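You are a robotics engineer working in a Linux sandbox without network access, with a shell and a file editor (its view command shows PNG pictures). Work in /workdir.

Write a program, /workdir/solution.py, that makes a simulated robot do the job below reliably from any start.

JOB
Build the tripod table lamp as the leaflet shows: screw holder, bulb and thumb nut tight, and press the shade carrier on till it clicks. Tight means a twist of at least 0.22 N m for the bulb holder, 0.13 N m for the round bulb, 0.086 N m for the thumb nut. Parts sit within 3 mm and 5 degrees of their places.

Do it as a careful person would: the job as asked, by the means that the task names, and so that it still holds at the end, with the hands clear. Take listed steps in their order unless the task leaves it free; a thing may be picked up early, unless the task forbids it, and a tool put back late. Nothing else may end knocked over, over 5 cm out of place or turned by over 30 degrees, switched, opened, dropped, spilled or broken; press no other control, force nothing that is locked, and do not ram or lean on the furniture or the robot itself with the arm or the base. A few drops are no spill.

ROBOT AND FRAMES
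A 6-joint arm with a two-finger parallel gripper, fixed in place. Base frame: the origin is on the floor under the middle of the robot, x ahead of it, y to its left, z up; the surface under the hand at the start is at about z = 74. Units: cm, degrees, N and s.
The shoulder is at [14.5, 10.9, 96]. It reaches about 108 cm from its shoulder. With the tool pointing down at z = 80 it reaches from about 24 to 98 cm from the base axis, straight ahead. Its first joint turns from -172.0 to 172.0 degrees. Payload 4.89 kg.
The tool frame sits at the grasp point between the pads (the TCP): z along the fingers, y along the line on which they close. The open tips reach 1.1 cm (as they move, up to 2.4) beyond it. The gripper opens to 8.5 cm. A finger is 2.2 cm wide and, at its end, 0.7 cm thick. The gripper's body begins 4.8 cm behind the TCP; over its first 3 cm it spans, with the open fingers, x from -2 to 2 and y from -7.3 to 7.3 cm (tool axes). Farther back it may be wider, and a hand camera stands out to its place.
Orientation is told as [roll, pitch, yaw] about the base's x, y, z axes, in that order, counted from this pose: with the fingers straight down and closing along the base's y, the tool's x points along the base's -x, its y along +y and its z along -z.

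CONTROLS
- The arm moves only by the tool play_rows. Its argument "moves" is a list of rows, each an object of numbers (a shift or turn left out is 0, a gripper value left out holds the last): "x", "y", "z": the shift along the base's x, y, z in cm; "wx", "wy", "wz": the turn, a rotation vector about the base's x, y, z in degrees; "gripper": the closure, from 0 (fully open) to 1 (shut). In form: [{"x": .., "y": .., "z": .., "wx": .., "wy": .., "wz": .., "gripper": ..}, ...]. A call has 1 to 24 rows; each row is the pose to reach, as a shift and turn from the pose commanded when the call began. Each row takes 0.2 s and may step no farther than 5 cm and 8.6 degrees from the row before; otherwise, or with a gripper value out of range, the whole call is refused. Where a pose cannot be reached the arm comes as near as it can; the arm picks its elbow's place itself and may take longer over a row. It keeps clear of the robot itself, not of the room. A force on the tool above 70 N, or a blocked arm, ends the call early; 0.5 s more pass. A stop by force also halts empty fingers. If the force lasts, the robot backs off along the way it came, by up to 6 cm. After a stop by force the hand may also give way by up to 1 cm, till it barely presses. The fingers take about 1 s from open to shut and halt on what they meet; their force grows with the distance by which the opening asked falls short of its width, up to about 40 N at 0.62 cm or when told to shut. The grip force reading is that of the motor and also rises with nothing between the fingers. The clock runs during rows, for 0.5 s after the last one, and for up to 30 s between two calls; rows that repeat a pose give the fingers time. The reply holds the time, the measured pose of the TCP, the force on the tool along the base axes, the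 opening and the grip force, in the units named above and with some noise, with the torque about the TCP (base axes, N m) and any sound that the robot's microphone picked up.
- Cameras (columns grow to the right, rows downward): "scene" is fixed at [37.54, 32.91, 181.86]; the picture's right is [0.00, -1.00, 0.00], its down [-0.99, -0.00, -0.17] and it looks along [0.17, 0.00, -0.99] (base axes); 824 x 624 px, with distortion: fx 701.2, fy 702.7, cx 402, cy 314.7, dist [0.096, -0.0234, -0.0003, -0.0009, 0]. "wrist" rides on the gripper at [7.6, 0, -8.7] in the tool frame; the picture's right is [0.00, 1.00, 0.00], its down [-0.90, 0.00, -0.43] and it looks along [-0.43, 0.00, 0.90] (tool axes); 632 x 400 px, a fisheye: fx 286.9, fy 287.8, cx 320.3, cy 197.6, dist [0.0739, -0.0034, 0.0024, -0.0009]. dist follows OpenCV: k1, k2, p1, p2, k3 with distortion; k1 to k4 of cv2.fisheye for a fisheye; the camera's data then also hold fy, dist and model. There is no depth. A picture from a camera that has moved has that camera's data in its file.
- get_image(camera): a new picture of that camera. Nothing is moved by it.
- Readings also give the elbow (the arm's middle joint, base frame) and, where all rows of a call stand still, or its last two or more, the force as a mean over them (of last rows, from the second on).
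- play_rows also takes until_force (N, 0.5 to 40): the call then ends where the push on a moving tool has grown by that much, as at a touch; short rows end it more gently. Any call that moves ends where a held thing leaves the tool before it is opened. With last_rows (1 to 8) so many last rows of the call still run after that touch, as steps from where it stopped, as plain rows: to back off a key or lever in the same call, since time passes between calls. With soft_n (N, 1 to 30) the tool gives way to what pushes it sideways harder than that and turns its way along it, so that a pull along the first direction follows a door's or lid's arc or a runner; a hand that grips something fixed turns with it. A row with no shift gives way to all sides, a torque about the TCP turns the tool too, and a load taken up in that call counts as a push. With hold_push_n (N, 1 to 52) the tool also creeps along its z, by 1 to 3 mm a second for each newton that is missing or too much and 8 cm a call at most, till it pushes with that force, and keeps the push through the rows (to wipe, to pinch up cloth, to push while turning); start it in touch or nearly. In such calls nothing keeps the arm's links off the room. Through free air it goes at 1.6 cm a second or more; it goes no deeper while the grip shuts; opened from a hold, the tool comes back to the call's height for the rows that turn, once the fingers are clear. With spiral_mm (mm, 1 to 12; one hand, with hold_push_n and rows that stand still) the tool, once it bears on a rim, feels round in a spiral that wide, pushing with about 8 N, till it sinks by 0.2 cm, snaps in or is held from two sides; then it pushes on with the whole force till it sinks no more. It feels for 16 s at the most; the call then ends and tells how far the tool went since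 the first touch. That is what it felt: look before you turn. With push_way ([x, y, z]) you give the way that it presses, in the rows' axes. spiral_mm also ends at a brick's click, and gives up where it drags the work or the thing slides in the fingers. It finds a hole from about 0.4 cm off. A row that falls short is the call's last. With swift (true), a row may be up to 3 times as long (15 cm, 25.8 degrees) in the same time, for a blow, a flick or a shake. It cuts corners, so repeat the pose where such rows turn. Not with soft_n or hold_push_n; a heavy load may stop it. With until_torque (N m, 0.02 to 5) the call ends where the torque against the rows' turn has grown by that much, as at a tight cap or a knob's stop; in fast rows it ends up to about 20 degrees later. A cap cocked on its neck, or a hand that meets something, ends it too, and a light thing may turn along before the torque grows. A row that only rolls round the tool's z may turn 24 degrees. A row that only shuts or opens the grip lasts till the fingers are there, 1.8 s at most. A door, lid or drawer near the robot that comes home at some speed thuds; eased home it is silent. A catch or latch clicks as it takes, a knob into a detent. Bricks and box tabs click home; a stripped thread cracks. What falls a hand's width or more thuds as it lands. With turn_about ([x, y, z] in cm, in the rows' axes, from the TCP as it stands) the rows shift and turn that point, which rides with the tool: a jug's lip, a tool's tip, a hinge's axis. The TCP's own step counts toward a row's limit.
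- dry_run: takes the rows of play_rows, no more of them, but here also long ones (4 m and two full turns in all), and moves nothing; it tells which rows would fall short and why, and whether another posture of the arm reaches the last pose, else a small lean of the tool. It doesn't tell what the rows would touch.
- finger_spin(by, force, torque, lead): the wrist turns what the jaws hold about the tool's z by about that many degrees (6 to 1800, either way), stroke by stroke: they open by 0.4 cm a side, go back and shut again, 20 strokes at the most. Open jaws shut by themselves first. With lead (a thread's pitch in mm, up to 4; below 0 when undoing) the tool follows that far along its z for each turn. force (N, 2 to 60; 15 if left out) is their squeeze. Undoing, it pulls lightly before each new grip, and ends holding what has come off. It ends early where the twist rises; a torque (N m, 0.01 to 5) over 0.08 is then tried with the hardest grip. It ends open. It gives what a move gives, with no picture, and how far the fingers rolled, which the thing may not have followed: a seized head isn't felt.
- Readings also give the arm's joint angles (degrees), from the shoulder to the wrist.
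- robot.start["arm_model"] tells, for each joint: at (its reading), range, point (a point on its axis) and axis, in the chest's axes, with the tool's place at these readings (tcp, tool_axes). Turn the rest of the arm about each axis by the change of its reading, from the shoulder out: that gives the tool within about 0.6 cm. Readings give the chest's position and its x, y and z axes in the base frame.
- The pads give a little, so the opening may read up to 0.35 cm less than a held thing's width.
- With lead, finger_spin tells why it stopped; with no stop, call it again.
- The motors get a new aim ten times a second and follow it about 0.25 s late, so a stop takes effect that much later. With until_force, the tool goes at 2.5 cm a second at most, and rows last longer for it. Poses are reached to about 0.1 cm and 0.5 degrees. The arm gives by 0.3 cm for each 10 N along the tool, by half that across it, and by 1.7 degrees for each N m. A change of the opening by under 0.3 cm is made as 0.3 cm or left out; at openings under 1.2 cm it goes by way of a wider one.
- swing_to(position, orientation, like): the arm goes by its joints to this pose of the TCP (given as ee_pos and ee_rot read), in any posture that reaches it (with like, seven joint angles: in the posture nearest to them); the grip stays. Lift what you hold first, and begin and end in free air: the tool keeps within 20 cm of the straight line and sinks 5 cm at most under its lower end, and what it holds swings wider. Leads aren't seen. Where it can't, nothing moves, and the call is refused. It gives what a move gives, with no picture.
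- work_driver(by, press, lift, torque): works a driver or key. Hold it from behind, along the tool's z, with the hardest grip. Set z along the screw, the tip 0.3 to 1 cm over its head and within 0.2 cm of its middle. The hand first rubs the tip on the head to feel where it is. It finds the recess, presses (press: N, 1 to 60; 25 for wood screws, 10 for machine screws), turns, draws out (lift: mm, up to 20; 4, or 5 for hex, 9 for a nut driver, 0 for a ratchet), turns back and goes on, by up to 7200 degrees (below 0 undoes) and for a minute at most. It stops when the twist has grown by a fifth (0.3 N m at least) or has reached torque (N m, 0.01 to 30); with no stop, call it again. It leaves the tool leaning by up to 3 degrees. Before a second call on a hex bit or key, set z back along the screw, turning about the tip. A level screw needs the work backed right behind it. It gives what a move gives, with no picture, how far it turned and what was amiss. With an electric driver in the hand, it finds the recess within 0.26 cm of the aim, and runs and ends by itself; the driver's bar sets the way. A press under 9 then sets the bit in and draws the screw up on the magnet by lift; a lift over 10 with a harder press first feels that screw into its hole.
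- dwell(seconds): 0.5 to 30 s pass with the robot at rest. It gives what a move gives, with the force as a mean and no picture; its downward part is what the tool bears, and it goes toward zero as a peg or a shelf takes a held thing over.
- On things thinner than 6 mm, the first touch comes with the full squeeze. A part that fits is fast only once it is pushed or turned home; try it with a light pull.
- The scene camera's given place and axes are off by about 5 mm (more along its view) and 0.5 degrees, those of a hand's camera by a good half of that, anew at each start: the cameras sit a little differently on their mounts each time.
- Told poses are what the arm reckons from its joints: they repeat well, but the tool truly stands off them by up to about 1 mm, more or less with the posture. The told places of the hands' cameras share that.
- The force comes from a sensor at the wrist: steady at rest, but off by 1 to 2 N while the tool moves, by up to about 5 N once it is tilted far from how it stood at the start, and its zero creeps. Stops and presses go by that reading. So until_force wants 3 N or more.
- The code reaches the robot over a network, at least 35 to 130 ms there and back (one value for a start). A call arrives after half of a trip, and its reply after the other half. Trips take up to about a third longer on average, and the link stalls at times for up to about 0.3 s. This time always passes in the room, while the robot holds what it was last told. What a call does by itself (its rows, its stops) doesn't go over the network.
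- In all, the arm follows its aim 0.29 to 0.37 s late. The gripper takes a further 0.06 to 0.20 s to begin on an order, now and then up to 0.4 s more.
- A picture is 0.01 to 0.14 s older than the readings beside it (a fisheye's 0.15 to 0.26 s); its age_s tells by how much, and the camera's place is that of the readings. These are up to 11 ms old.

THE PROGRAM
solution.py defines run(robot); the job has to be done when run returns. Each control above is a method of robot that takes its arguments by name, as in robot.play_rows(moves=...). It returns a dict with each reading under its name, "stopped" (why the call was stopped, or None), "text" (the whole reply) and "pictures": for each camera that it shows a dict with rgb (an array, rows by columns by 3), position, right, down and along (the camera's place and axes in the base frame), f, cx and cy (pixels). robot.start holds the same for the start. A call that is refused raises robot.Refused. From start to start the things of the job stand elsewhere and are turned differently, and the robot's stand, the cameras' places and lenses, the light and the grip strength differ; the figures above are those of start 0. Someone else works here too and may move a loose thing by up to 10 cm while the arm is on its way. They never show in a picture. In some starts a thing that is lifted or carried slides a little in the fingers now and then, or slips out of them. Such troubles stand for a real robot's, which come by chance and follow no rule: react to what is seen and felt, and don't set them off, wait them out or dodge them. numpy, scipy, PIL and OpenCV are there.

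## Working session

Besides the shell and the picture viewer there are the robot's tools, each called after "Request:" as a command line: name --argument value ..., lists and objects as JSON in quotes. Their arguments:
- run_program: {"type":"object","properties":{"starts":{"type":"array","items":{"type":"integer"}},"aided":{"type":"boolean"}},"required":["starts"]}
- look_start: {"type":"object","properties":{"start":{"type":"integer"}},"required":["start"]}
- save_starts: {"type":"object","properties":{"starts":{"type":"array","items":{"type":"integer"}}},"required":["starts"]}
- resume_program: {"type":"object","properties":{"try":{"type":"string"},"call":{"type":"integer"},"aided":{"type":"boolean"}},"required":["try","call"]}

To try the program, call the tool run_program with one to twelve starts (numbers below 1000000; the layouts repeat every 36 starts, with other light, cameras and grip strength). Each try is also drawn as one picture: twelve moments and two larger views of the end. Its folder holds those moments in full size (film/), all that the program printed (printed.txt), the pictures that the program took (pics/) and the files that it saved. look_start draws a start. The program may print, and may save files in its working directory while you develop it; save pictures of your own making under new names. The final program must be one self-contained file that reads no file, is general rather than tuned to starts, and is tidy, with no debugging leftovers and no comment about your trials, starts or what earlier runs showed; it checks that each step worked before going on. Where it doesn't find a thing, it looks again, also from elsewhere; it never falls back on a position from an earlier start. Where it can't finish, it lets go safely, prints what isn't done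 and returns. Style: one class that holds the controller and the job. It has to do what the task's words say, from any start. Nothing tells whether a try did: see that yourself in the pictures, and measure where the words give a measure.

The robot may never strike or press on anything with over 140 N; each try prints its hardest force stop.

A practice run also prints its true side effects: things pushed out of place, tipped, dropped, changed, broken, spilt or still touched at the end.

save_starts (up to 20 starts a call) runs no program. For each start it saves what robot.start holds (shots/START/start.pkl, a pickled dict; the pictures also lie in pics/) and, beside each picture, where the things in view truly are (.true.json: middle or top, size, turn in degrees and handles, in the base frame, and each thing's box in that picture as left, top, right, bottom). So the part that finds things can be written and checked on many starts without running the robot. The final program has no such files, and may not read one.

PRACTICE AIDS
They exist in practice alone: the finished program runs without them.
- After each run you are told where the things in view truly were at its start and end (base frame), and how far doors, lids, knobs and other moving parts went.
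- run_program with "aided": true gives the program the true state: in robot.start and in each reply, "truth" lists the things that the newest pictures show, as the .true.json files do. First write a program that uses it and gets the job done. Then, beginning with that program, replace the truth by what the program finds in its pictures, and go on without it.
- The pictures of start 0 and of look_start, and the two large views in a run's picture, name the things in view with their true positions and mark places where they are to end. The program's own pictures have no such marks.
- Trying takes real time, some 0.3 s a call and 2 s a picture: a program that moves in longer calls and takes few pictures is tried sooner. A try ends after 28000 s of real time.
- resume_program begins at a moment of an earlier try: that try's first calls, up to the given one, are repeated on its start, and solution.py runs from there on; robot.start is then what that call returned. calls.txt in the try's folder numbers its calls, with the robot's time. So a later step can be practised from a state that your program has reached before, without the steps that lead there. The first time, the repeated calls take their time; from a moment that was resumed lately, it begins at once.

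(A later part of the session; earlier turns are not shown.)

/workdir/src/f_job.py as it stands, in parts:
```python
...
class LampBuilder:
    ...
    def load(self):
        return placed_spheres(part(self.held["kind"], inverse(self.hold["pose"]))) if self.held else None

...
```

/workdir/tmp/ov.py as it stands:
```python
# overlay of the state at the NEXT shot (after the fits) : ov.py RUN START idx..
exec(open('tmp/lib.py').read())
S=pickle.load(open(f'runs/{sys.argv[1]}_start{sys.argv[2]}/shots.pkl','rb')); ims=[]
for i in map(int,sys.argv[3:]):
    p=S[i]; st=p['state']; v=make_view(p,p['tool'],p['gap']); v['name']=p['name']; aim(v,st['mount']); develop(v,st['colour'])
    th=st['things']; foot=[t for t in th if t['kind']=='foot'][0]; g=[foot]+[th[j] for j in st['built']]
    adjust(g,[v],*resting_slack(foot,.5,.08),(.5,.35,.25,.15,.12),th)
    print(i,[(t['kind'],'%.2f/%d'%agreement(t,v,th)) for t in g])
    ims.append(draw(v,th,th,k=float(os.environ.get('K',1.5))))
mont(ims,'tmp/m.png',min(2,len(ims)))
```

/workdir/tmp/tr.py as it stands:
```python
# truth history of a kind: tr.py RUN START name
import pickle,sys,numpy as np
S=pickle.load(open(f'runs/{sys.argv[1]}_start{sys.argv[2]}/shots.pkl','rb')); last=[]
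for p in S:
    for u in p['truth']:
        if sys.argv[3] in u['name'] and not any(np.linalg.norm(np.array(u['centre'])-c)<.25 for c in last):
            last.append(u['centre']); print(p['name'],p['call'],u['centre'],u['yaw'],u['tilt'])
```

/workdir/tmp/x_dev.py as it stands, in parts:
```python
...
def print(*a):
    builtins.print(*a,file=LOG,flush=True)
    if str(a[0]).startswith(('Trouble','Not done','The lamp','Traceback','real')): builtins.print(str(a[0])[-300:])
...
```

```bash
cd /workdir && python3 tmp/tr.py 056 36 leg | head; python3 tmp/tr.py 056 46 carrier | head -5; awk '/fit_leg/{n++} n==2' runs/056_start46/log.txt | cut -c1-200; awk '/fit_leg/{n++} n==3' runs/056_start70/log.txt | cut -c1-200 | grep -v "^     \|refit [^l]" | head -60
```

```text
0 3 [68.3, 17.3, 74.7] -88.0 90
0 3 [66.9, 6.7, 74.7] -90.0 90
0 3 [69.1, -4.3, 74.7] -98.0 90
19 75 [72.5, 29.8, 86.4] -38.0 21
20 103 [69.0, 30.3, 81.6] -35.0 0
22 121 [68.0, 16.2, 74.7] -81.0 90
37 182 [67.8, 29.1, 81.6] -55.0 0
40 201 [59.7, 29.8, 86.3] -179.0 21
41 227 [62.6, 31.8, 81.6] -174.0 1
43 244 [63.4, 28.7, 81.6] -100.0 0
0 3 [38.3, 39.6, 75.8] -27.0 101
37 280 [37.7, 39.9, 75.8] -27.0 101
70 627 [15.7, 72.4, 105.3] 158.0 0
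71 632 [15.7, 72.4, 99.5] 159.0 0
72 645 [15.7, 72.2, 96.3] 160.0 1
[111 235s] fit_leg
  [111 235s] carry_foot 1.8
    [111 235s] pick foot [18. 70. 74.] cost 0.00 q [ 70.  35.  79. 114.  90.  -4.]
    [114 242s] refit foot ['24'] OK 0.71 moved [ 0.05 -0.02  0.03  0.    0.   -0.1 ] err [-0.06  0.07  0.  ] tilt 0.0/0 yaw -0.3
    [121 252s] held gap 0.92 F [-0.1, 0.0, -13.4]
    [125 263s] sink 1.73 of 2.77 True z 74.01 calls 3 F [0.6, 0.9, -10.9]
    [133 273s] find_turn foot True 0.69 [-0.11  0.06  0.01  0.    0.    3.25] err [-0.12  0.12 -0.02] tilt 0.0/0 yaw -0.0
  [133 273s] insert leg
    [133 273s] pick leg [56. 50. 75.] cost 0.30 q [ 38.  56.  59.  88. 102. -22.]
    [137 283s] refit leg ['27'] OK 0.92 moved [ 0.01  0.04  0.   -0.    0.    0.25] err [-0.01  0.18  0.03] tilt 90.0/90
    [144 294s] held gap 1.2 F [-0.4, -0.9, -0.4]
    [148 304s] refit foot ['28'] OK 0.71 moved [ 0.03 -0.07 -0.    0.    0.    0.16] err [-0.09  0.05 -0.02] tilt 0.0/0 yaw 0.1
    [148 304s] hold leg 28 0.34 -> 0.66 (86) in tool [ 0.47 -0.02  0.12  0.14  0.67 -0.24] err [0.46 0.06 0.31] tilt 158.7/26
    [154 316s] sink 1.91 of 3.00 True z 76.80 calls 3 F [-2.2, -1.3, 1.9]
    [160 325s] sink 0.61 of 1.20 True z 76.60 calls 2 F [-1.8, -0.8, 1.1]
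    [163 329s] sink 0.29 of 0.90 True z 76.62 calls 2 F [-2.0, -3.0, 0.5]
    [166 334s] sink 0.43 of 1.32 True z 76.58 calls 2 F [-1.0, -1.7, 0.8]
    [169 338s] sink 0.03 of 0.80 True z 76.63 calls 2 F [-0.4, -1.8, 0.8]
    [170 340s] stand_up corner [ 0.05 -0.    1.3 ] pivot -0.0 F [-0.31 -2.36  1.7 ]
    [172 345s] sink 0.59 of 1.60 True z 75.66 calls 2 F [-1.1, -2.0, 1.6]
    [177 354s] sink 0.42 of 1.20 True z 76.76 calls 2 F [-2.2, -1.5, 1.6]
    [183 363s] sink 0.64 of 1.20 True z 76.62 calls 2 F [-1.4, -0.8, 1.4]
    [185 366s] sink 0.41 of 0.90 True z 76.71 calls 1 F [-1.6, -3.0, 0.6]
    [188 370s] sink 0.03 of 1.32 True z 76.69 calls 2 F [-1.5, -1.3, 0.7]
    [191 374s] sink 0.02 of 0.80 True z 76.74 calls 2 F [-0.6, -2.1, 0.7]
    [192 376s] stand_up corner [0.18 0.03 1.41] pivot 0.7 F [ 0.22 -1.79  1.  ]
    [194 382s] sink 1.03 of 1.60 True z 75.34 calls 2 F [1.1, -1.0, 0.2]
  [198 387s] refit leg ['29'] OK 0.65 moved [-0.05  0.01  0.    0.62 -0.13 -0.61] err [-0.16 -0.04 -0.02] tilt 179.4/1
[170 348s] fit_leg
  [170 348s] carry_foot 1.8
    [170 348s] pick foot [31. 68. 74.] cost 0.00 q [ 59.  36.  76. 113.  90. -37.]
    [180 366s] held gap 0.92 F [0.1, -0.1, -13.5]
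    [184 379s] sink 1.61 of 2.82 True z 74.15 calls 3 F [0.9, 0.7, -10.3]
    [192 390s] find_turn foot True 0.59 [-0.05  0.05  0.09  0.    0.    5.25] err [-0.02  0.04  0.03] tilt 0.0/0 yaw 0.2
  [192 390s] insert leg
    [192 390s] pick leg [60. 52. 75.] cost 0.30 q [ 37.  63.  45.  81. 102. -22.]
    [196 401s] refit leg ['33'] OK 0.94 moved [-0.09 -0.16  0.    0.   -0.    0.4 ] err [0.05 0.07 0.03] tilt 90.0/90
    [203 411s] short, left [-0.02  0.   -0.01  0.    0.    0.  ] q [ 37.   60.8  44.4  77.8 102.5 -22.8] F [2.2, 0.3, -1.0] T [-0.13, 0.26, -0.2] stopped in row 6: the held thing left the tool; the co
Trouble: the leg slipped out of the fingers.
[204 413s] survey
  [251 512s] find_turn foot True 0.53 [-0.   -0.    0.    0.    0.    0.03] err [0.01 0.19 0.03] tilt 0.0/0 yaw 0.7
  [251 512s] search
```

```bash
cd /workdir && python3 - <<'E'
import pickle
S=pickle.load(open('runs/056_start46/shots.pkl','rb'))
print([(s['name'],s['call'],u['centre'][:2]) for s in S[25:42] for u in s['truth'] if u['name']=='shade carrier'])
E
sed -n '/choose_site/,/fit hub/p' runs/056_start46/log.txt | cut -c1-200 | head -20; python3 tmp/ov.py 056 46 36 37
```

```text
[('25', 129, [38.3, 39.6]), ('26', 133, [38.3, 39.6]), ('27', 137, [38.3, 39.6]), ('28', 148, [38.3, 39.6]), ('29', 198, [38.3, 39.6]), ('30', 203, [38.3, 39.6]), ('31', 218, [38.3, 39.6]), ('32', 222, [38.3, 39.6]), ('33', 226, [38.3, 39.6]), ('34', 236, [38.3, 39.6]), ('35', 264, [38.3, 39.6]), ('36', 269, [38.3, 39.6]), ('37', 280, [37.7, 39.9]), ('38', 289, [37.7, 39.9]), ('39', 301, [37.7, 39.9]), ('40', 305, [37.7, 39.9]), ('41', 320, [37.7, 39.9])]
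[264 513s] choose_site
  [264 513s] insert bulb
    [264 513s] pick bulb [42. 32. 74.] cost 0.00 q [ 36.  36.  99. 111. 105. -30.]
    [269 524s] refit bulb ['36'] OK 0.96 moved [ 0.05  0.03 -0.05  1.04 -0.4   0.47] err [ 0.    0.07 -0.06] tilt 71.1/73
    [276 535s] held gap 3.67 F [-0.3, -0.6, -0.9]
    [280 541s] refit stand ['37'] OK 0.87 moved [-0.03  0.01  0.    0.    0.    0.  ] err [-0.06  0.1   0.  ] tilt 0.0/0
    [280 541s] hold bulb 37 0.53 -> 0.88 (78) in tool [ 0.13 -0.05  0.01  1.02  0.06 -0.62] err [-0.02  0.12  0.08] tilt 1.0/3
    [286 553s] sink 1.81 of 3.10 True z 76.09 calls 3 F [2.9, 0.9, 1.2]
    [289 555s] refit stand ['38'] OK 0.87 moved [-0.    0.02  0.    0.    0.    0.  ] err [-0.06  0.13  0.  ] tilt 0.0/0
    [289 555s] tip rise -0.09 38 0.88 -> 0.89 (80) moved [-0.01 -0.03 -0.  ] err [0.02 0.12 0.11] tilt 0.6/2
    [295 567s] sink 1.99 of 2.84 True z 74.55 calls 3 F [3.3, 0.7, 0.9]
    [297 571s] sink 0.01 of 0.85 True z 74.54 calls 2 F [2.7, 0.7, 1.6]
  [301 576s] refit bulb ['39'] OK 0.86 moved [-0.09 -0.02  0.09  0.18  0.33  0.02] err [-0.03  0.09  0.04] tilt 0.4/0
  [301 576s] carry_foot 1.8
    [301 576s] pick foot [18. 71. 74.] cost 0.00 q [ 70.  35.  79. 114.  90.  -2.]
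    [305 590s] refit foot ['40'] OK 0.49 moved [ 0.06 -0.07 -0.    0.    0.   -0.  ] err [-0.03 -0.   -0.  ] tilt 0.0/0 yaw 0.2
    [312 600s] held gap 0.96 F [0.3, 0.1, -13.7]
    [316 611s] sink 1.81 of 2.82 True z 74.01 calls 3 F [0.9, 0.9, -10.6]
    [324 621s] find_turn foot True 0.52 [-0.07 -0.   -0.03  0.    0.   -1.28] err [-0.04  0.1  -0.03] tilt 0.0/0 yaw -1.2
[324 621s] fit hub
36 [('foot', '0.00/0'), ('leg', '0.00/0'), ('leg', '0.00/0'), ('leg', '0.00/0')]
37 [('foot', '0.00/0'), ('leg', '0.00/0'), ('leg', '0.00/0'), ('leg', '0.00/0')]
```

View /workdir/tmp/m.png

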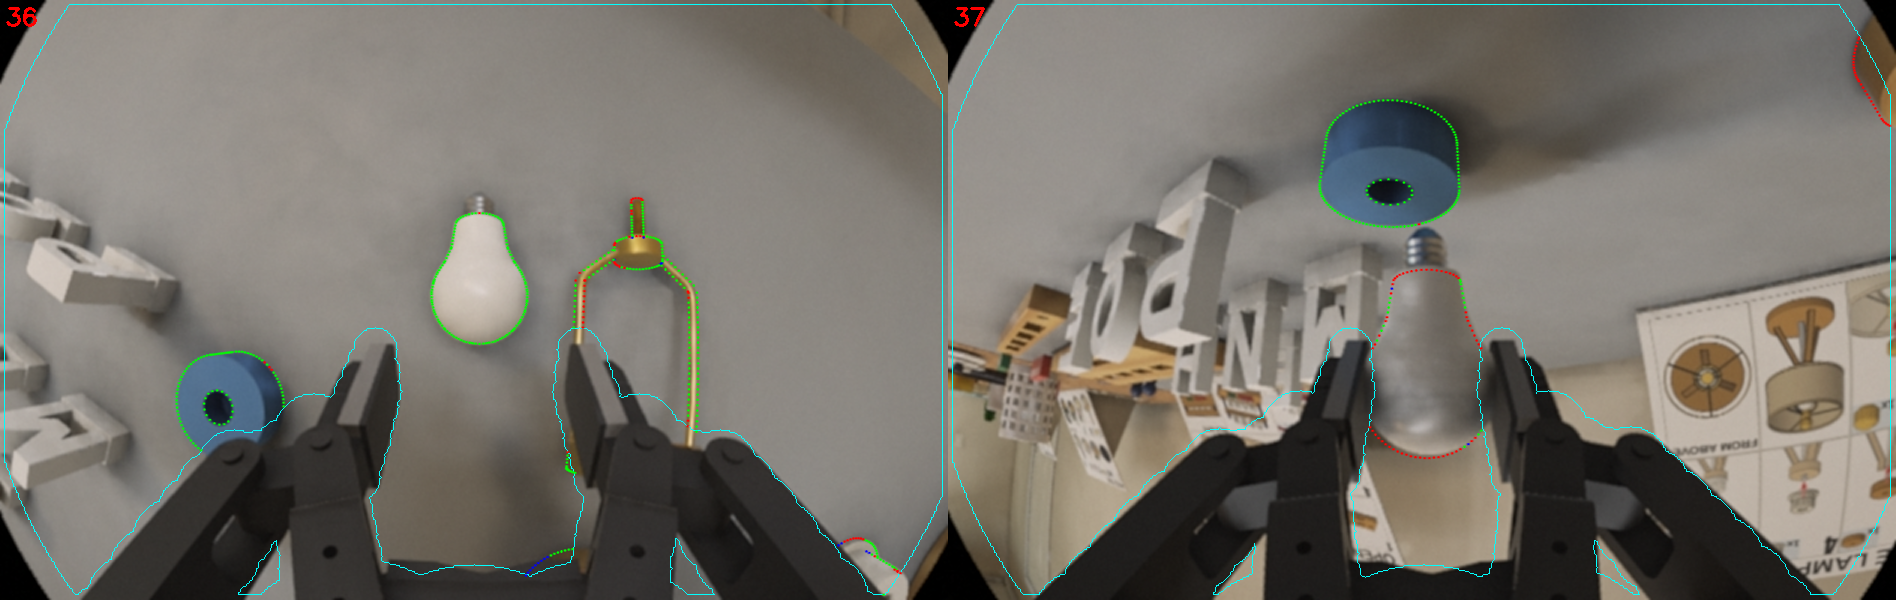

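```bash
cd /workdir && for f in $(grep -l "slipped" runs/0[3-9]*/log.txt); do echo "== $f: $(tail -2 $f | head -1 | cut -c1-80)"; grep -n "slipped" $f | while IFS=: read n rest; do head -$n $f | grep "pick \|held gap" | tail -2 | cut -c1-110; head -$((n-1)) $f | tail -1 | cut -c1-200; done; done; ls -d runs/04[4-9]* runs/05* | wc -l
```

```text
== runs/036_start10/log.txt: Not done: carrier, shade, nut.
    [520 1124s] pick carrier [41. 45. 77.] cost 0.00 q [ 31.  29. 138. 191.  79. 149.]
    [532 1150s] held gap 5.47 F [-1.3, -0.8, 0.3]
    [541 1170s] hold carrier 78 0.71 -> 0.82 (307) in tool [ 0.   -0.07  0.05 -0.72 -0.27 -0.28] err [-0.19 -0.18 -0.  ] tilt 0.2/0
== runs/037_start10/log.txt: The lamp is built.
    [597 1256s] pick carrier [40. 45. 77.] cost 0.75 q [ 40.  35. 137. 204.  95. 150.]
    [606 1276s] held gap 5.47 F [-0.3, -0.4, 0.8]
      [607] play_rows {'stopped': 'stopped in row 12: the held thing left the tool; the commanded pose is now the measured one'} gap 1.15
== runs/040_start23/log.txt: Not done: holder, bulb, carrier, shade, nut.
    [155 322s] held gap 0.93 F [0.0, 0.0, -13.1]
    [162 331s] pick leg [68. 54. 75.] cost 0.30 q [ 27.  54.  80. 158.  71. 144.]
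joint angles: [26.9, 49.9, 0.0, 80.5, 15
    [645 1153s] pick holder [41. 44. 74.] cost 0.00 q [ 38.  30. 113. 143.  90.  -2.]
    [656 1169s] held gap 4.4 F [-0.1, -0.2, -0.6]
joint angles: [39.6, 22.9, 0.0, 92.7, 
== runs/040_start33/log.txt: Not done: leg 3, placing the foot, hub, holder, bulb, carrier, shade, nut.
    [60 109s] pick leg [62. 57. 75.] cost 0.15 q [ 31.  52.  90. 172.  75. 157.]
    [73 152s] held gap 1.22 F [2.8, 1.7, -0.2]
joint angles: [32.8, 43.2, 0.0, 90.4, 166
    [236 413s] pick leg [65. 63. 75.] cost 0.30 q [ 31.  60.  63. 133.  62. 111.]
    [248 435s] held gap 1.22 F [2.3, 0.4, -0.1]
joint angles: [44.7, 51.8, 0.0, 77.1, 10
== runs/040_start34/log.txt: The lamp is built.
    [161 294s] held gap 0.92 F [-0.4, 0.1, -13.4]
    [168 306s] pick leg [60. 52. 75.] cost 0.30 q [ 37.  63.  46.  82. 103. -23.]
joint angles: [37.1, 60.8, 0.0, 44.8, 7
    [218 393s] pick leg [60. 51. 75.] cost 0.30 q [ 28.  47.  96. 167.  72. 145.]
    [231 427s] held gap 1.2 F [-1.4, -0.6, -0.9]
joint angles: [29.2, 39.5, 0.0, 79.3
== runs/044_start12/log.txt: The lamp is built.
    [527 1049s] pick shade [34. 85. 74.] cost 0.00 q [63. 67. 27. 94. 90. 20.]
    [538 1065s] held gap 2.39 F [0.1, 0.1, -1.3]
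joint angles: [56.0, 47.9, 0.0, 26.3,
== runs/044_start22/log.txt: The lamp is built.
    [583 1220s] pick shade [ 6. 85. 74.] cost 0.00 q [ 81.  56.  47. 103.  90.   3.]
    [594 1240s] held gap 2.23 F [-0.3, -0.2, -1.4]
joint angles: [79.9, 41.7, 0.0, 50.8
    [650 1360s] pick shade [ 7. 81. 74.] cost 0.00 q [ 80.  51.  57. 108.  90.   7.]
    [660 1407s] held gap 2.23 F [-0.1, -0.4, -1.5]
joint angles: [77.8, 26.3, 0.0, 63.5, 89
== runs/044_start23/log.txt: Not done: shade, nut.
    [716 1458s] pick shade [29. 94. 74.] cost 0.60 q [ 68.  64.  41. 129.  91.   3.]
    [725 1475s] held gap 2.26 F [0.8, -0.5, -2.6]
joint angles: [42.1, 23.7, 0.0, 67.3, 
== runs/044_start3/log.txt: The lamp is built.
    [731 1520s] pick shade [30. 96. 74.] cost 0.60 q [ 69.  69.  30. 123.  94.   9.]
    [742 1538s] held gap 2.23 F [0.6, -0.2, -1.6]
joint angles: [57.6, 30.4, 0.0, 50.5,
== runs/045_start33/log.txt: The lamp is built.
    [135 288s] held gap 1.22 F [2.2, 1.6, -0.3]
    [167 349s] pick foot [32. 78. 74.] cost 0.00 q [ 62.  51.  51. 102.  90. -56.]
    [177 365s] short, left [ 0.07 -0.07  0.    0.05 -0.09 -0.  ] q [ 62.1  49.7  50.  100.1  89.7 -56.9] F [-0.3, 0.0, 0.7] T [0.0, -0.04, 0.01] stopped in row 3: the held thing left the tool; the com
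    [659 1350s] pick shade [12. 86. 74.] cost 0.00 q [ 77.  59.  41. 101.  90.  36.]
    [670 1369s] held gap 2.4 F [-0.1, 0.2, -2.0]
    [671 1374s] short, left [ 5.35 -9.09 -1.36 -1.65  0.95 -8.93] q [ 42.6   5.9  80.9  88.6  89.3 -19.1] F [0.4, 0.1, -0.9] T [-0.03, 0.06, -0.01] stopped in row 21: the held thing left the tool; the
    [722 1503s] held gap 2.24 F [-0.3, -0.3, -1.8]
    [745 1547s] pick nut [20. 67. 74.] cost 0.00 q [ 67.  42.  90. 132.  90.   7.]
    [755 1564s] short, left [ 0.02  0.02  0.05  0.09 -0.05  0.  ] q [ 66.5  38.4  89.7 128.3  89.8   6.4] F [0.1, -0.1, -0.9] T [0.02, 0.02, 0.0] stopped in row 6: the held thing left the tool; the co
    [833 1724s] pick nut [17. 73. 74.] cost 0.00 q [ 71.  47.  80. 127.  90.   3.]
    [843 1738s] held gap 2.69 F [0.3, 0.0, -2.0]
  [1033 1995s] short, left [ -1.76  11.46  -0.1  -15.53  -2.39 152.91] q [-9.8 12.  81.6 99.5 88.6 50.1] F [0.6, -0.3, -1.2] T [0.05, 0.06, 0.02] stopped in row 5: the held thing left the tool; the co
    [843 1738s] held gap 2.69 F [0.3, 0.0, -2.0]
    [1096 2138s] pick nut [ 86. -23.  75.] cost 0.57 q [-19.  55.  86. 176. 108.  24.]
    [1107 2161s] short, left [0.   0.01 0.05 0.   0.   0.  ] q [-18.8  51.1  86.7 173.  109.8  25.4] F [-1.1, 0.5, -0.3] T [-0.05, -0.09, 0.05] stopped in row 6: the held thing left the tool; the comm
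== runs/047_start25/log.txt: The lamp is built.
    [860 1794s] pick nut [28. 74. 74.] cost 0.30 q [ 59.  50.  76. 128.  78. -80.]
    [870 1811s] held gap 2.64 F [-0.3, -0.2, -2.7]
      [874 1814s] short, left [-0.02 -0.04 -0.05 -0.03 -0.04 -0.01] q [ 57.3  46.6  78.9 127.1  78.  -82.6] F [0.2, -0.5, -2.1] T [0.12, 0.09, 0.06] stopped in row 4: the held thing left the tool; the
== runs/053_start16/log.txt: The lamp is built.
    [120 250s] held gap 0.93 F [-0.3, -0.1, -13.5]
    [132 272s] pick leg [54. 55. 75.] cost 0.30 q [ 42.  59.  55.  87. 104. -26.]
    [143 293s] short, left [ 0.   -0.02  0.31  0.    0.    0.  ] q [ 42.2  56.7  53.   83.  104.4 -25.8] F [0.7, -0.6, -0.7] T [0.06, 0.07, -0.1] stopped in row 5: the held thing left the tool; the co
== runs/056_start70/log.txt: The lamp is built.
    [180 366s] held gap 0.92 F [0.1, -0.1, -13.5]
    [192 390s] pick leg [60. 52. 75.] cost 0.30 q [ 37.  63.  45.  81. 102. -22.]
    [203 411s] short, left [-0.02  0.   -0.01  0.    0.    0.  ] q [ 37.   60.8  44.4  77.8 102.5 -22.8] F [2.2, 0.3, -1.0] T [-0.13, 0.26, -0.2] stopped in row 6: the held thing left the tool; the co
48
```

```bash
cd /workdir; ls; cat mk.sh; wc -l src/*.py
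```

```text
__pycache__
build.py
mk.sh
pics
runs
shots
solution.py
src
start0
tmp
#!/bin/bash
# ./mk.sh [dev [extra files]] : builds solution.py
cd /workdir; S="src/a_base.py src/b_shapes.py src/c_vision.py src/d_arm.py src/e_grasps.py src/f_job.py"
if [ "$1" = dev ]; then shift; cat $S tmp/x_dev.py "$@" > solution.py; else cat $S > solution.py; fi
python3 -m py_compile solution.py && wc -l solution.py
   102 src/a_base.py
   268 src/b_shapes.py
   450 src/c_vision.py
   161 src/d_arm.py
   178 src/e_grasps.py
   964 src/f_job.py
  2123 total
```

```bash
cd /workdir; cat src/a_base.py src/b_shapes.py
```

```text
import functools
import itertools
from types import SimpleNamespace

import cv2
import numpy as np
from scipy import ndimage
from scipy.sparse import csgraph
from scipy.spatial import KDTree
from scipy.spatial.distance import cdist
from scipy.spatial.transform import Rotation

X, Y, Z = np.eye(3)
TOOL_DOWN = np.diag([-1.0, 1.0, -1.0])


def remembered(function):
    """Keeps a function's results for arguments that are numbers or arrays."""
    results = {}

    def wrapper(*arguments):
        key = tuple((np.round(argument, 3) + 0.0).tobytes() for argument in arguments)
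        if key not in results:
            results[key] = function(*arguments)
        return results[key]
    return wrapper


# ---------------------------------------------------------------- geometry

def unit(v):
    v = np.asarray(v, float)
    return v / np.maximum(np.linalg.norm(v, axis=-1, keepdims=True), 1e-12)


def turn(axis, degrees):
    """Rotation matrix about an axis."""
    return cv2.Rodrigues(unit(axis) * np.radians(degrees))[0]


def frame(rot=np.eye(3), pos=(0, 0, 0)):
    """4 x 4 pose from a rotation matrix and a position."""
    pose = np.eye(4)
    pose[:3, :3], pose[:3, 3] = rot, pos
    return pose


def inverse(pose):
    return np.linalg.inv(pose)


def apply(pose, points):
    return np.asarray(points, float) @ pose[:3, :3].T + pose[:3, 3]


def shifted(pose, by):
    return frame(pose[:3, :3], pose[:3, 3] + by)


def twist(six):
    """Pose from a shift in cm and a rotation vector in degrees."""
    return frame(cv2.Rodrigues(np.radians(np.asarray(six[3:], float)))[0], six[:3])


def difference(start, end):
    """Shift and rotation vector, along the base axes, that lead from one pose to another."""
    rot = Rotation.from_matrix(end[:3, :3] @ start[:3, :3].T)
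    return np.r_[end[:3, 3] - start[:3, 3], rot.as_rotvec(degrees=True)]


def alike(a, b, distance, degrees):
    way = difference(a, b)
    return np.linalg.norm(way[:3]) < distance and np.linalg.norm(way[3:]) < degrees


def moved(pose, six):
    return frame(twist(six)[:3, :3] @ pose[:3, :3], pose[:3, 3] + six[:3])


def heading(degrees):
    return np.array([np.cos(np.radians(degrees)), np.sin(np.radians(degrees)), 0.0])


def bearing(v):
    return np.degrees(np.arctan2(v[1], v[0]))


def angle(a, b):
    return np.degrees(np.arccos(np.clip(unit(a) @ unit(b), -1, 1)))


def wrap(degrees, period=360.0):
    return (degrees + period / 2) % period - period / 2


def spaced(a, b, step):
    """Evenly spaced points on a segment, its ends left out."""
    a, b = np.asarray(a, float), np.asarray(b, float)
    n = max(1, int(round(np.linalg.norm(b - a) / step)))
    return a + np.outer((np.arange(n) + 0.5) / n, b - a)


# ---------------------------------------------------------------- the parts
# A shape is a list of pieces (kind, surface, data). Round parts stand on their origin, z up.
# A surface weighs the two picture channels, lightness and warmth, in which its outline shows.

WOOD, BRASS, WHITE, BLUE = (0.2, 0.8), (0.3, 0.8), (1.3, 0.4), (0.4, 0.8)
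CLOTH, HOLE, STEEL = (1.0, 1.6), (1.0, 0.0), None

SOCKET_RADIUS, SOCKET_FLOOR, FOOT_TOP, ROD_TOP = 5.4, 1.0, 2.4, 16.2
LEG_HALF, LEG_OFFSET, LEG_KINK, LEG_WIDTH, LEG_THICK = 6.6, 1.98, 4.91, 0.65, 0.7
GLOBE_HEIGHT, GLOBE_RADIUS, STAND_FLOOR = 4.75, 1.95, 0.4
SADDLE_TOP, STUD_TOP, BOSS_BOTTOM, BOSS_TOP = 9.71, 11.95, 9.14, 10.58


def lathe(surface, *outline):
    """A round piece; its outline (radius, height) runs anticlockwise."""
    return "lathe", surface, np.array(outline, float)


def tube(surface, inner, outer, low, high):
    return lathe(surface, (inner, low), (outer, low), (outer, high), (inner, high))


def disc(surface, radius, height, low_bevel, high_bevel):
    return lathe(surface, (0, 0), (radius - low_bevel, 0), (radius, low_bevel), (radius, height - high_bevel),
                 (radius - high_bevel, height), (0, height))


def wire(surface, a, b, radius):
    return "wire", surface, np.array([[*a, radius], [*b, radius]], float)


def round_hole(radius, height):
    return "mark", HOLE, np.array([heading(a) * radius + Z * height for a in range(0, 360, 20)])


def socket_hole(degrees):
    corners = [(SOCKET_RADIUS + 0.66 * i, 0.76 * j, FOOT_TOP) for i, j in ((1, 1), (-1, 1), (-1, -1), (1, -1))]
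    return "mark", HOLE, np.array(corners) @ turn(Z, degrees).T


def leg_piece():
    half = np.array([(LEG_OFFSET - LEG_WIDTH, -LEG_KINK), (LEG_OFFSET - LEG_WIDTH, -LEG_HALF),
                     (LEG_OFFSET + LEG_WIDTH, -LEG_HALF), (LEG_OFFSET + LEG_WIDTH, -LEG_KINK)])
    return "prism", WOOD, np.vstack([half, -half])


def globe_outline():
    arc = np.radians(np.arange(-25, 90, 11.5))
    return [*zip(GLOBE_RADIUS * np.cos(arc), GLOBE_HEIGHT + GLOBE_RADIUS * np.sin(arc)),
            (0, GLOBE_HEIGHT + GLOBE_RADIUS)]


SHAPES = {
    "foot": [disc(WOOD, 7.51, FOOT_TOP, 0.13, 0.2), tube(STEEL, 0, 0.68, FOOT_TOP, 14.2), tube(STEEL, 0, 0.49, 14.2, ROD_TOP),
             socket_hole(0), socket_hole(120), socket_hole(240)],
    "leg": [leg_piece()],
    "hub": [disc(WOOD, 2.85, 2.0, 0.1, 0.19), round_hole(0.51, 2.0)],
    "holder": [lathe(WHITE, (0, 0), (2.77, 0), (2.8, 0.4), (2.22, 0.4), (2.22, 2.88), (2.13, 2.88), (2.13, 3.58), (0, 3.58)),
               round_hole(0.75, 3.5), round_hole(0.45, 0)],
    "stand": [tube(BLUE, 0, 2.4, 0, 2.0), round_hole(0.8, 2.0)],
    "bulb": [lathe(WHITE, (0, 1.48), (1.05, 1.48), (1.21, 2.7), (1.51, 3.46), *globe_outline()), tube(STEEL, 0, 0.55, 0, 1.48)],
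    "carrier": [tube(BRASS, 2.33, 2.68, 0, 1.17), tube(BRASS, 0, 1.07, 8.95, SADDLE_TOP),
                tube(BRASS, 0, 0.26, SADDLE_TOP, STUD_TOP),
                *(wire(BRASS, (2.64 * s, 0, 1.17), (2.64 * s, 0, 7.9), 0.19) for s in (1, -1)),
                *(wire(BRASS, (2.64 * s, 0, 7.9), (s, 0, 9.27), 0.19) for s in (1, -1))],
    "shade": [tube(BRASS, 0, 1.18, BOSS_BOTTOM, BOSS_TOP), round_hole(0.31, BOSS_TOP), tube(CLOTH, 8.54, 8.85, 0, 10.03),
              *(wire(BRASS, heading(a) * 1.3 + Z * 9.5, heading(a) * 8.3 + Z * 9.5, 0.17) for a in (0, 120, 240))],
    "nut": [lathe(BRASS, (0, 0), (0.9, 0), (0.92, 0.25), (1.3, 0.42), (1.3, 1.73), (1.13, 1.97), (0.53, 2.3), (0, 2.4)),
            round_hole(0.29, 0)],
}

# How a part can rest on the table: its pose there, and the turn after which it looks the same.
UPRIGHT = frame()
RESTS = {
    "foot": [(UPRIGHT, 0)],
    "leg": [(frame(turn(X, 90 * s), Z * 0.73), 180) for s in (1, -1)],
    "hub": [(UPRIGHT, 0)],
    "holder": [(UPRIGHT, 0)],
    "stand": [(UPRIGHT, 0)],
    "bulb": [(frame(turn(Y, 73.5), Z * 0.53), 360)],
    "carrier": [*((frame(turn(Y, 101) @ turn(Z, 90 + roll), Z * 2.9), 360) for roll in (14, -14)),
                (frame(turn(Y, 90), Z * 2.75), 360), (UPRIGHT, 180)],
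    "shade": [(UPRIGHT, 120)],
    "nut": [(UPRIGHT, 0)],
}

# How else it may lie after a fall: on its side, then on its head.
UPSETS = {
    "leg": [(frame(turn(Y, -71), Z * 0.89), 360)],
    "hub": [(frame(turn(Y, 90), Z * 2.85), 360), (frame(turn(Y, 180), Z * 2.0), 0)],
    "holder": [(frame(turn(Y, 102), Z * 2.82), 360), (frame(turn(Y, 180), Z * 3.58), 0)],
    "shade": [(frame(turn(Y, 90), Z * 8.85), 360)],
    "nut": [(frame(turn(Y, 90), Z * 1.3), 360), (frame(turn(Y, 141), Z * 2.23), 360), (frame(turn(Y, 180), Z * 2.4), 0)],
}


def polygon_distance(corners, points):
    """Signed distance of points in a plane from a polygon."""
    edge = np.roll(corners, -1, 0) - corners
    u, v = points[:, :1] - corners[:, 0], points[:, 1:] - corners[:, 1]
    t = np.clip((u * edge[:, 0] + v * edge[:, 1]) / (edge ** 2).sum(1), 0, 1)
    nearest = np.sqrt(((u - t * edge[:, 0]) ** 2 + (v - t * edge[:, 1]) ** 2).min(1))
    crossed = ((v >= 0) != (v >= edge[:, 1])) & ((u * edge[:, 1] < v * edge[:, 0]) == (edge[:, 1] > 0))
    return np.where(crossed.sum(1) % 2, -nearest, nearest)


def shape_distance(shape, points):
    """Signed distance of points, given in the shape's own frame."""
    nearest = np.full(len(points), np.inf)
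    for kind, _, data in shape:
        if kind == "lathe":
            d = polygon_distance(data, np.c_[np.hypot(points[:, 0], points[:, 1]), points[:, 2]])
        elif kind == "prism":
            a, b = polygon_distance(data, points[:, ::2]), abs(points[:, 1]) - LEG_THICK
            d = np.hypot(np.maximum(a, 0), np.maximum(b, 0)) + np.minimum(np.maximum(a, b), 0)
        elif kind == "wire":
            p, run = points - data[0, :3], data[1, :3] - data[0, :3]
            d = np.linalg.norm(p - np.outer(np.clip(p @ run / (run @ run), 0, 1), run), axis=1) - data[0, 3]
        else:
            continue
        nearest = np.minimum(nearest, d)
    return nearest


@functools.lru_cache(maxsize=None)
def part_box(kind):
    """Middle and half size of the box round a part."""
    corners = []
    for piece, _, data in SHAPES[kind]:
        for side in (1, -1):
            if piece == "lathe":
                corners += [(side * r, side * r, z) for r, z in data]
            elif piece == "prism":
                corners += [(x, side * LEG_THICK, z) for x, z in data]
            elif piece == "wire":
                corners += [end[:3] + side * end[3] for end in data]
    low, high = np.min(corners, 0), np.max(corners, 0)
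    return (high + low) / 2, (high - low) / 2 + 0.15


@functools.lru_cache(maxsize=None)
def part_spheres(kind):
    """Spheres that cover a part, in its own frame."""
    middle, half = part_box(kind)
    step = max(0.7, np.median(half) / 6)
    axes = [m + step * np.arange(-(h // step) - 1, h // step + 1.5) for m, h in zip(middle, half)]
    cells = np.stack(np.meshgrid(*axes), -1).reshape(-1, 3)
    outside = np.maximum(shape_distance(SHAPES[kind], cells), 0)
    return np.c_[cells, 0.65 * step - 0.7 * outside][outside < 0.45 * step]


def part(kind, pose):
    return dict(kind=kind, pose=pose)


def lies(thing):
    return thing["pose"][2, 2] < 0.9


def upset(thing):
    """Whether a round part has to be turned over before it can be fitted."""
    return thing["kind"] in ("hub", "holder", "shade", "nut") and thing["pose"][2, 2] < 0.7


def next_rests(thing):
    """The rests of an upset part that are a quarter turn nearer to upright."""
    return UPSETS[thing["kind"]][:1] if thing["pose"][2, 2] < -0.7 else RESTS[thing["kind"]]


def twins(kind):
    """Turns after which a part rests as before."""
    axis, step = {"leg": (Y, 180), "carrier": (Z, 180)}.get(kind, (Z, 20))
    return [frame(turn(axis, degrees)) for degrees in range(0, 360, step)]


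def resting(kind, rest, yaw, spot):
    """A part in one of its rests, turned by `yaw`, with its middle over a spot on the table."""
    return part(kind, frame(turn(Z, yaw), spot) @ shifted(rest, -centre(part(kind, rest)) * [1, 1, 0]))


def settled(thing, rests, level):
    """A part as it lies when tipped, the shortest way, into one of these rests."""
    kind, pose = thing["kind"], thing["pose"]
    rest = max((rest @ twin for rest, _ in rests for twin in twins(kind)), key=lambda rest: rest[2, :3] @ pose[2, :3])
    spin = pose[:3, :3] @ rest[:3, :3].T
    return resting(kind, rest, bearing([spin[0, 0] + spin[1, 1], spin[1, 0] - spin[0, 1]]), [*centre(thing)[:2], level])


def centre(thing):
    return apply(thing["pose"], part_box(thing["kind"])[0])


def tip(thing):
    """The middle of an upright part's lower end."""
    end = np.sign(thing["pose"][2, 2]) * np.array([LEG_OFFSET, 0, -LEG_HALF])
    return apply(thing["pose"], end * (thing["kind"] == "leg"))


def placed_spheres(thing):
    spheres = part_spheres(thing["kind"])
    return np.c_[apply(thing["pose"], spheres[:, :3]), spheres[:, 3]]


def part_distance(thing, points, within):
    """Distance of points from a part; beyond `within` it is only a lower bound."""
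    middle, half = part_box(thing["kind"])
    local = apply(inverse(thing["pose"]), points)
    d = np.linalg.norm(np.maximum(abs(local - middle) - half, 0), axis=1)
    near = d <= within
    if near.any():
        d[near] = shape_distance(SHAPES[thing["kind"]], local[near])
    return d


def lathe_contour(outline, eye, step):
    """Points and tangents of a round piece's silhouette."""
    radius, towards = max(np.hypot(*eye[:2]), 1e-6), np.arctan2(eye[1], eye[0])
    edges = unit(np.roll(outline, -1, 0) - outline)
    normals = edges[:, ::-1] * [1, -1]
    for i, (corner, normal, before) in enumerate(zip(outline, normals, np.roll(normals, 1, 0))):
        if normal[0] > 0.05:
            r, z = spaced(corner, outline[(i + 1) % len(outline)], step).T
            cosine = (r - normal[1] * (eye[2] - z) / normal[0]) / radius
            r, z, cosine = (v[abs(cosine) < 0.97] for v in (r, z, cosine))
            for around in (towards + np.arccos(cosine), towards - np.arccos(cosine)):
                out = np.c_[np.cos(around), np.sin(around), 0 * around]
                points = out * r[:, None] + Z * z[:, None]
                yield points, np.cross(out * normal[0] + Z * normal[1], points - eye)
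        if corner[0] > 0.2 and before[0] * normal[1] > before[1] * normal[0]:
            around = np.linspace(0, 2 * np.pi, max(12, int(6.3 * corner[0] / step)), endpoint=False)
            sight = np.c_[radius * np.cos(around - towards) - corner[0], np.full(len(around), eye[2] - corner[1])]
            around = around[(sight @ normal) * (sight @ before) < 0]
            yield (np.c_[corner[0] * np.cos(around), corner[0] * np.sin(around), np.full(len(around), corner[1])],
                   np.c_[-np.sin(around), np.cos(around), 0 * around])


def piece_contour(kind, data, eye, step):
    """Points and tangents of the lines that a piece shows to an eye."""
    if kind == "lathe":
        yield from lathe_contour(data, eye, step)
    elif kind == "wire":
        run = data[1, :3] - data[0, :3]
        points = spaced(data[0, :3], data[1, :3], 1.5 * step)
        for side in (1, -1):
            yield points + side * data[0, 3] * unit(np.cross(run, points - eye)), points * 0 + run
    else:
        corners = data if kind == "mark" else np.insert(data, 1, 0, axis=1)
        for a, b in zip(corners, np.roll(corners, -1, 0)):
            trim = unit(b - a) * min(0.15, 0.2 * np.linalg.norm(b - a))
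            points = spaced(a + trim, b - trim, step)
            if kind == "mark":
                yield points, points * 0 + b - a
                continue
            for side in (1, -1):
                if (side * eye[1] > LEG_THICK) != ((eye - a) @ np.cross(Y, b - a) > 0):
                    yield points + side * LEG_THICK * Y, points * 0 + b - a


def contour(thing, eye):
    """Points, tangents and channel weights of a part's outline, in its own frame."""
    step = max(0.15, np.linalg.norm(eye - centre(thing)) / 130)
    eye = apply(inverse(thing["pose"]), eye)
    rows = np.vstack([np.c_[points, unit(tangents), np.tile(surface, (len(points), 1))]
                      for kind, surface, data in SHAPES[thing["kind"]] if surface
                      for points, tangents in piece_contour(kind, data, eye, step)])
    return rows[:, :3], rows[:, 3:6], rows[:, 6:]
```

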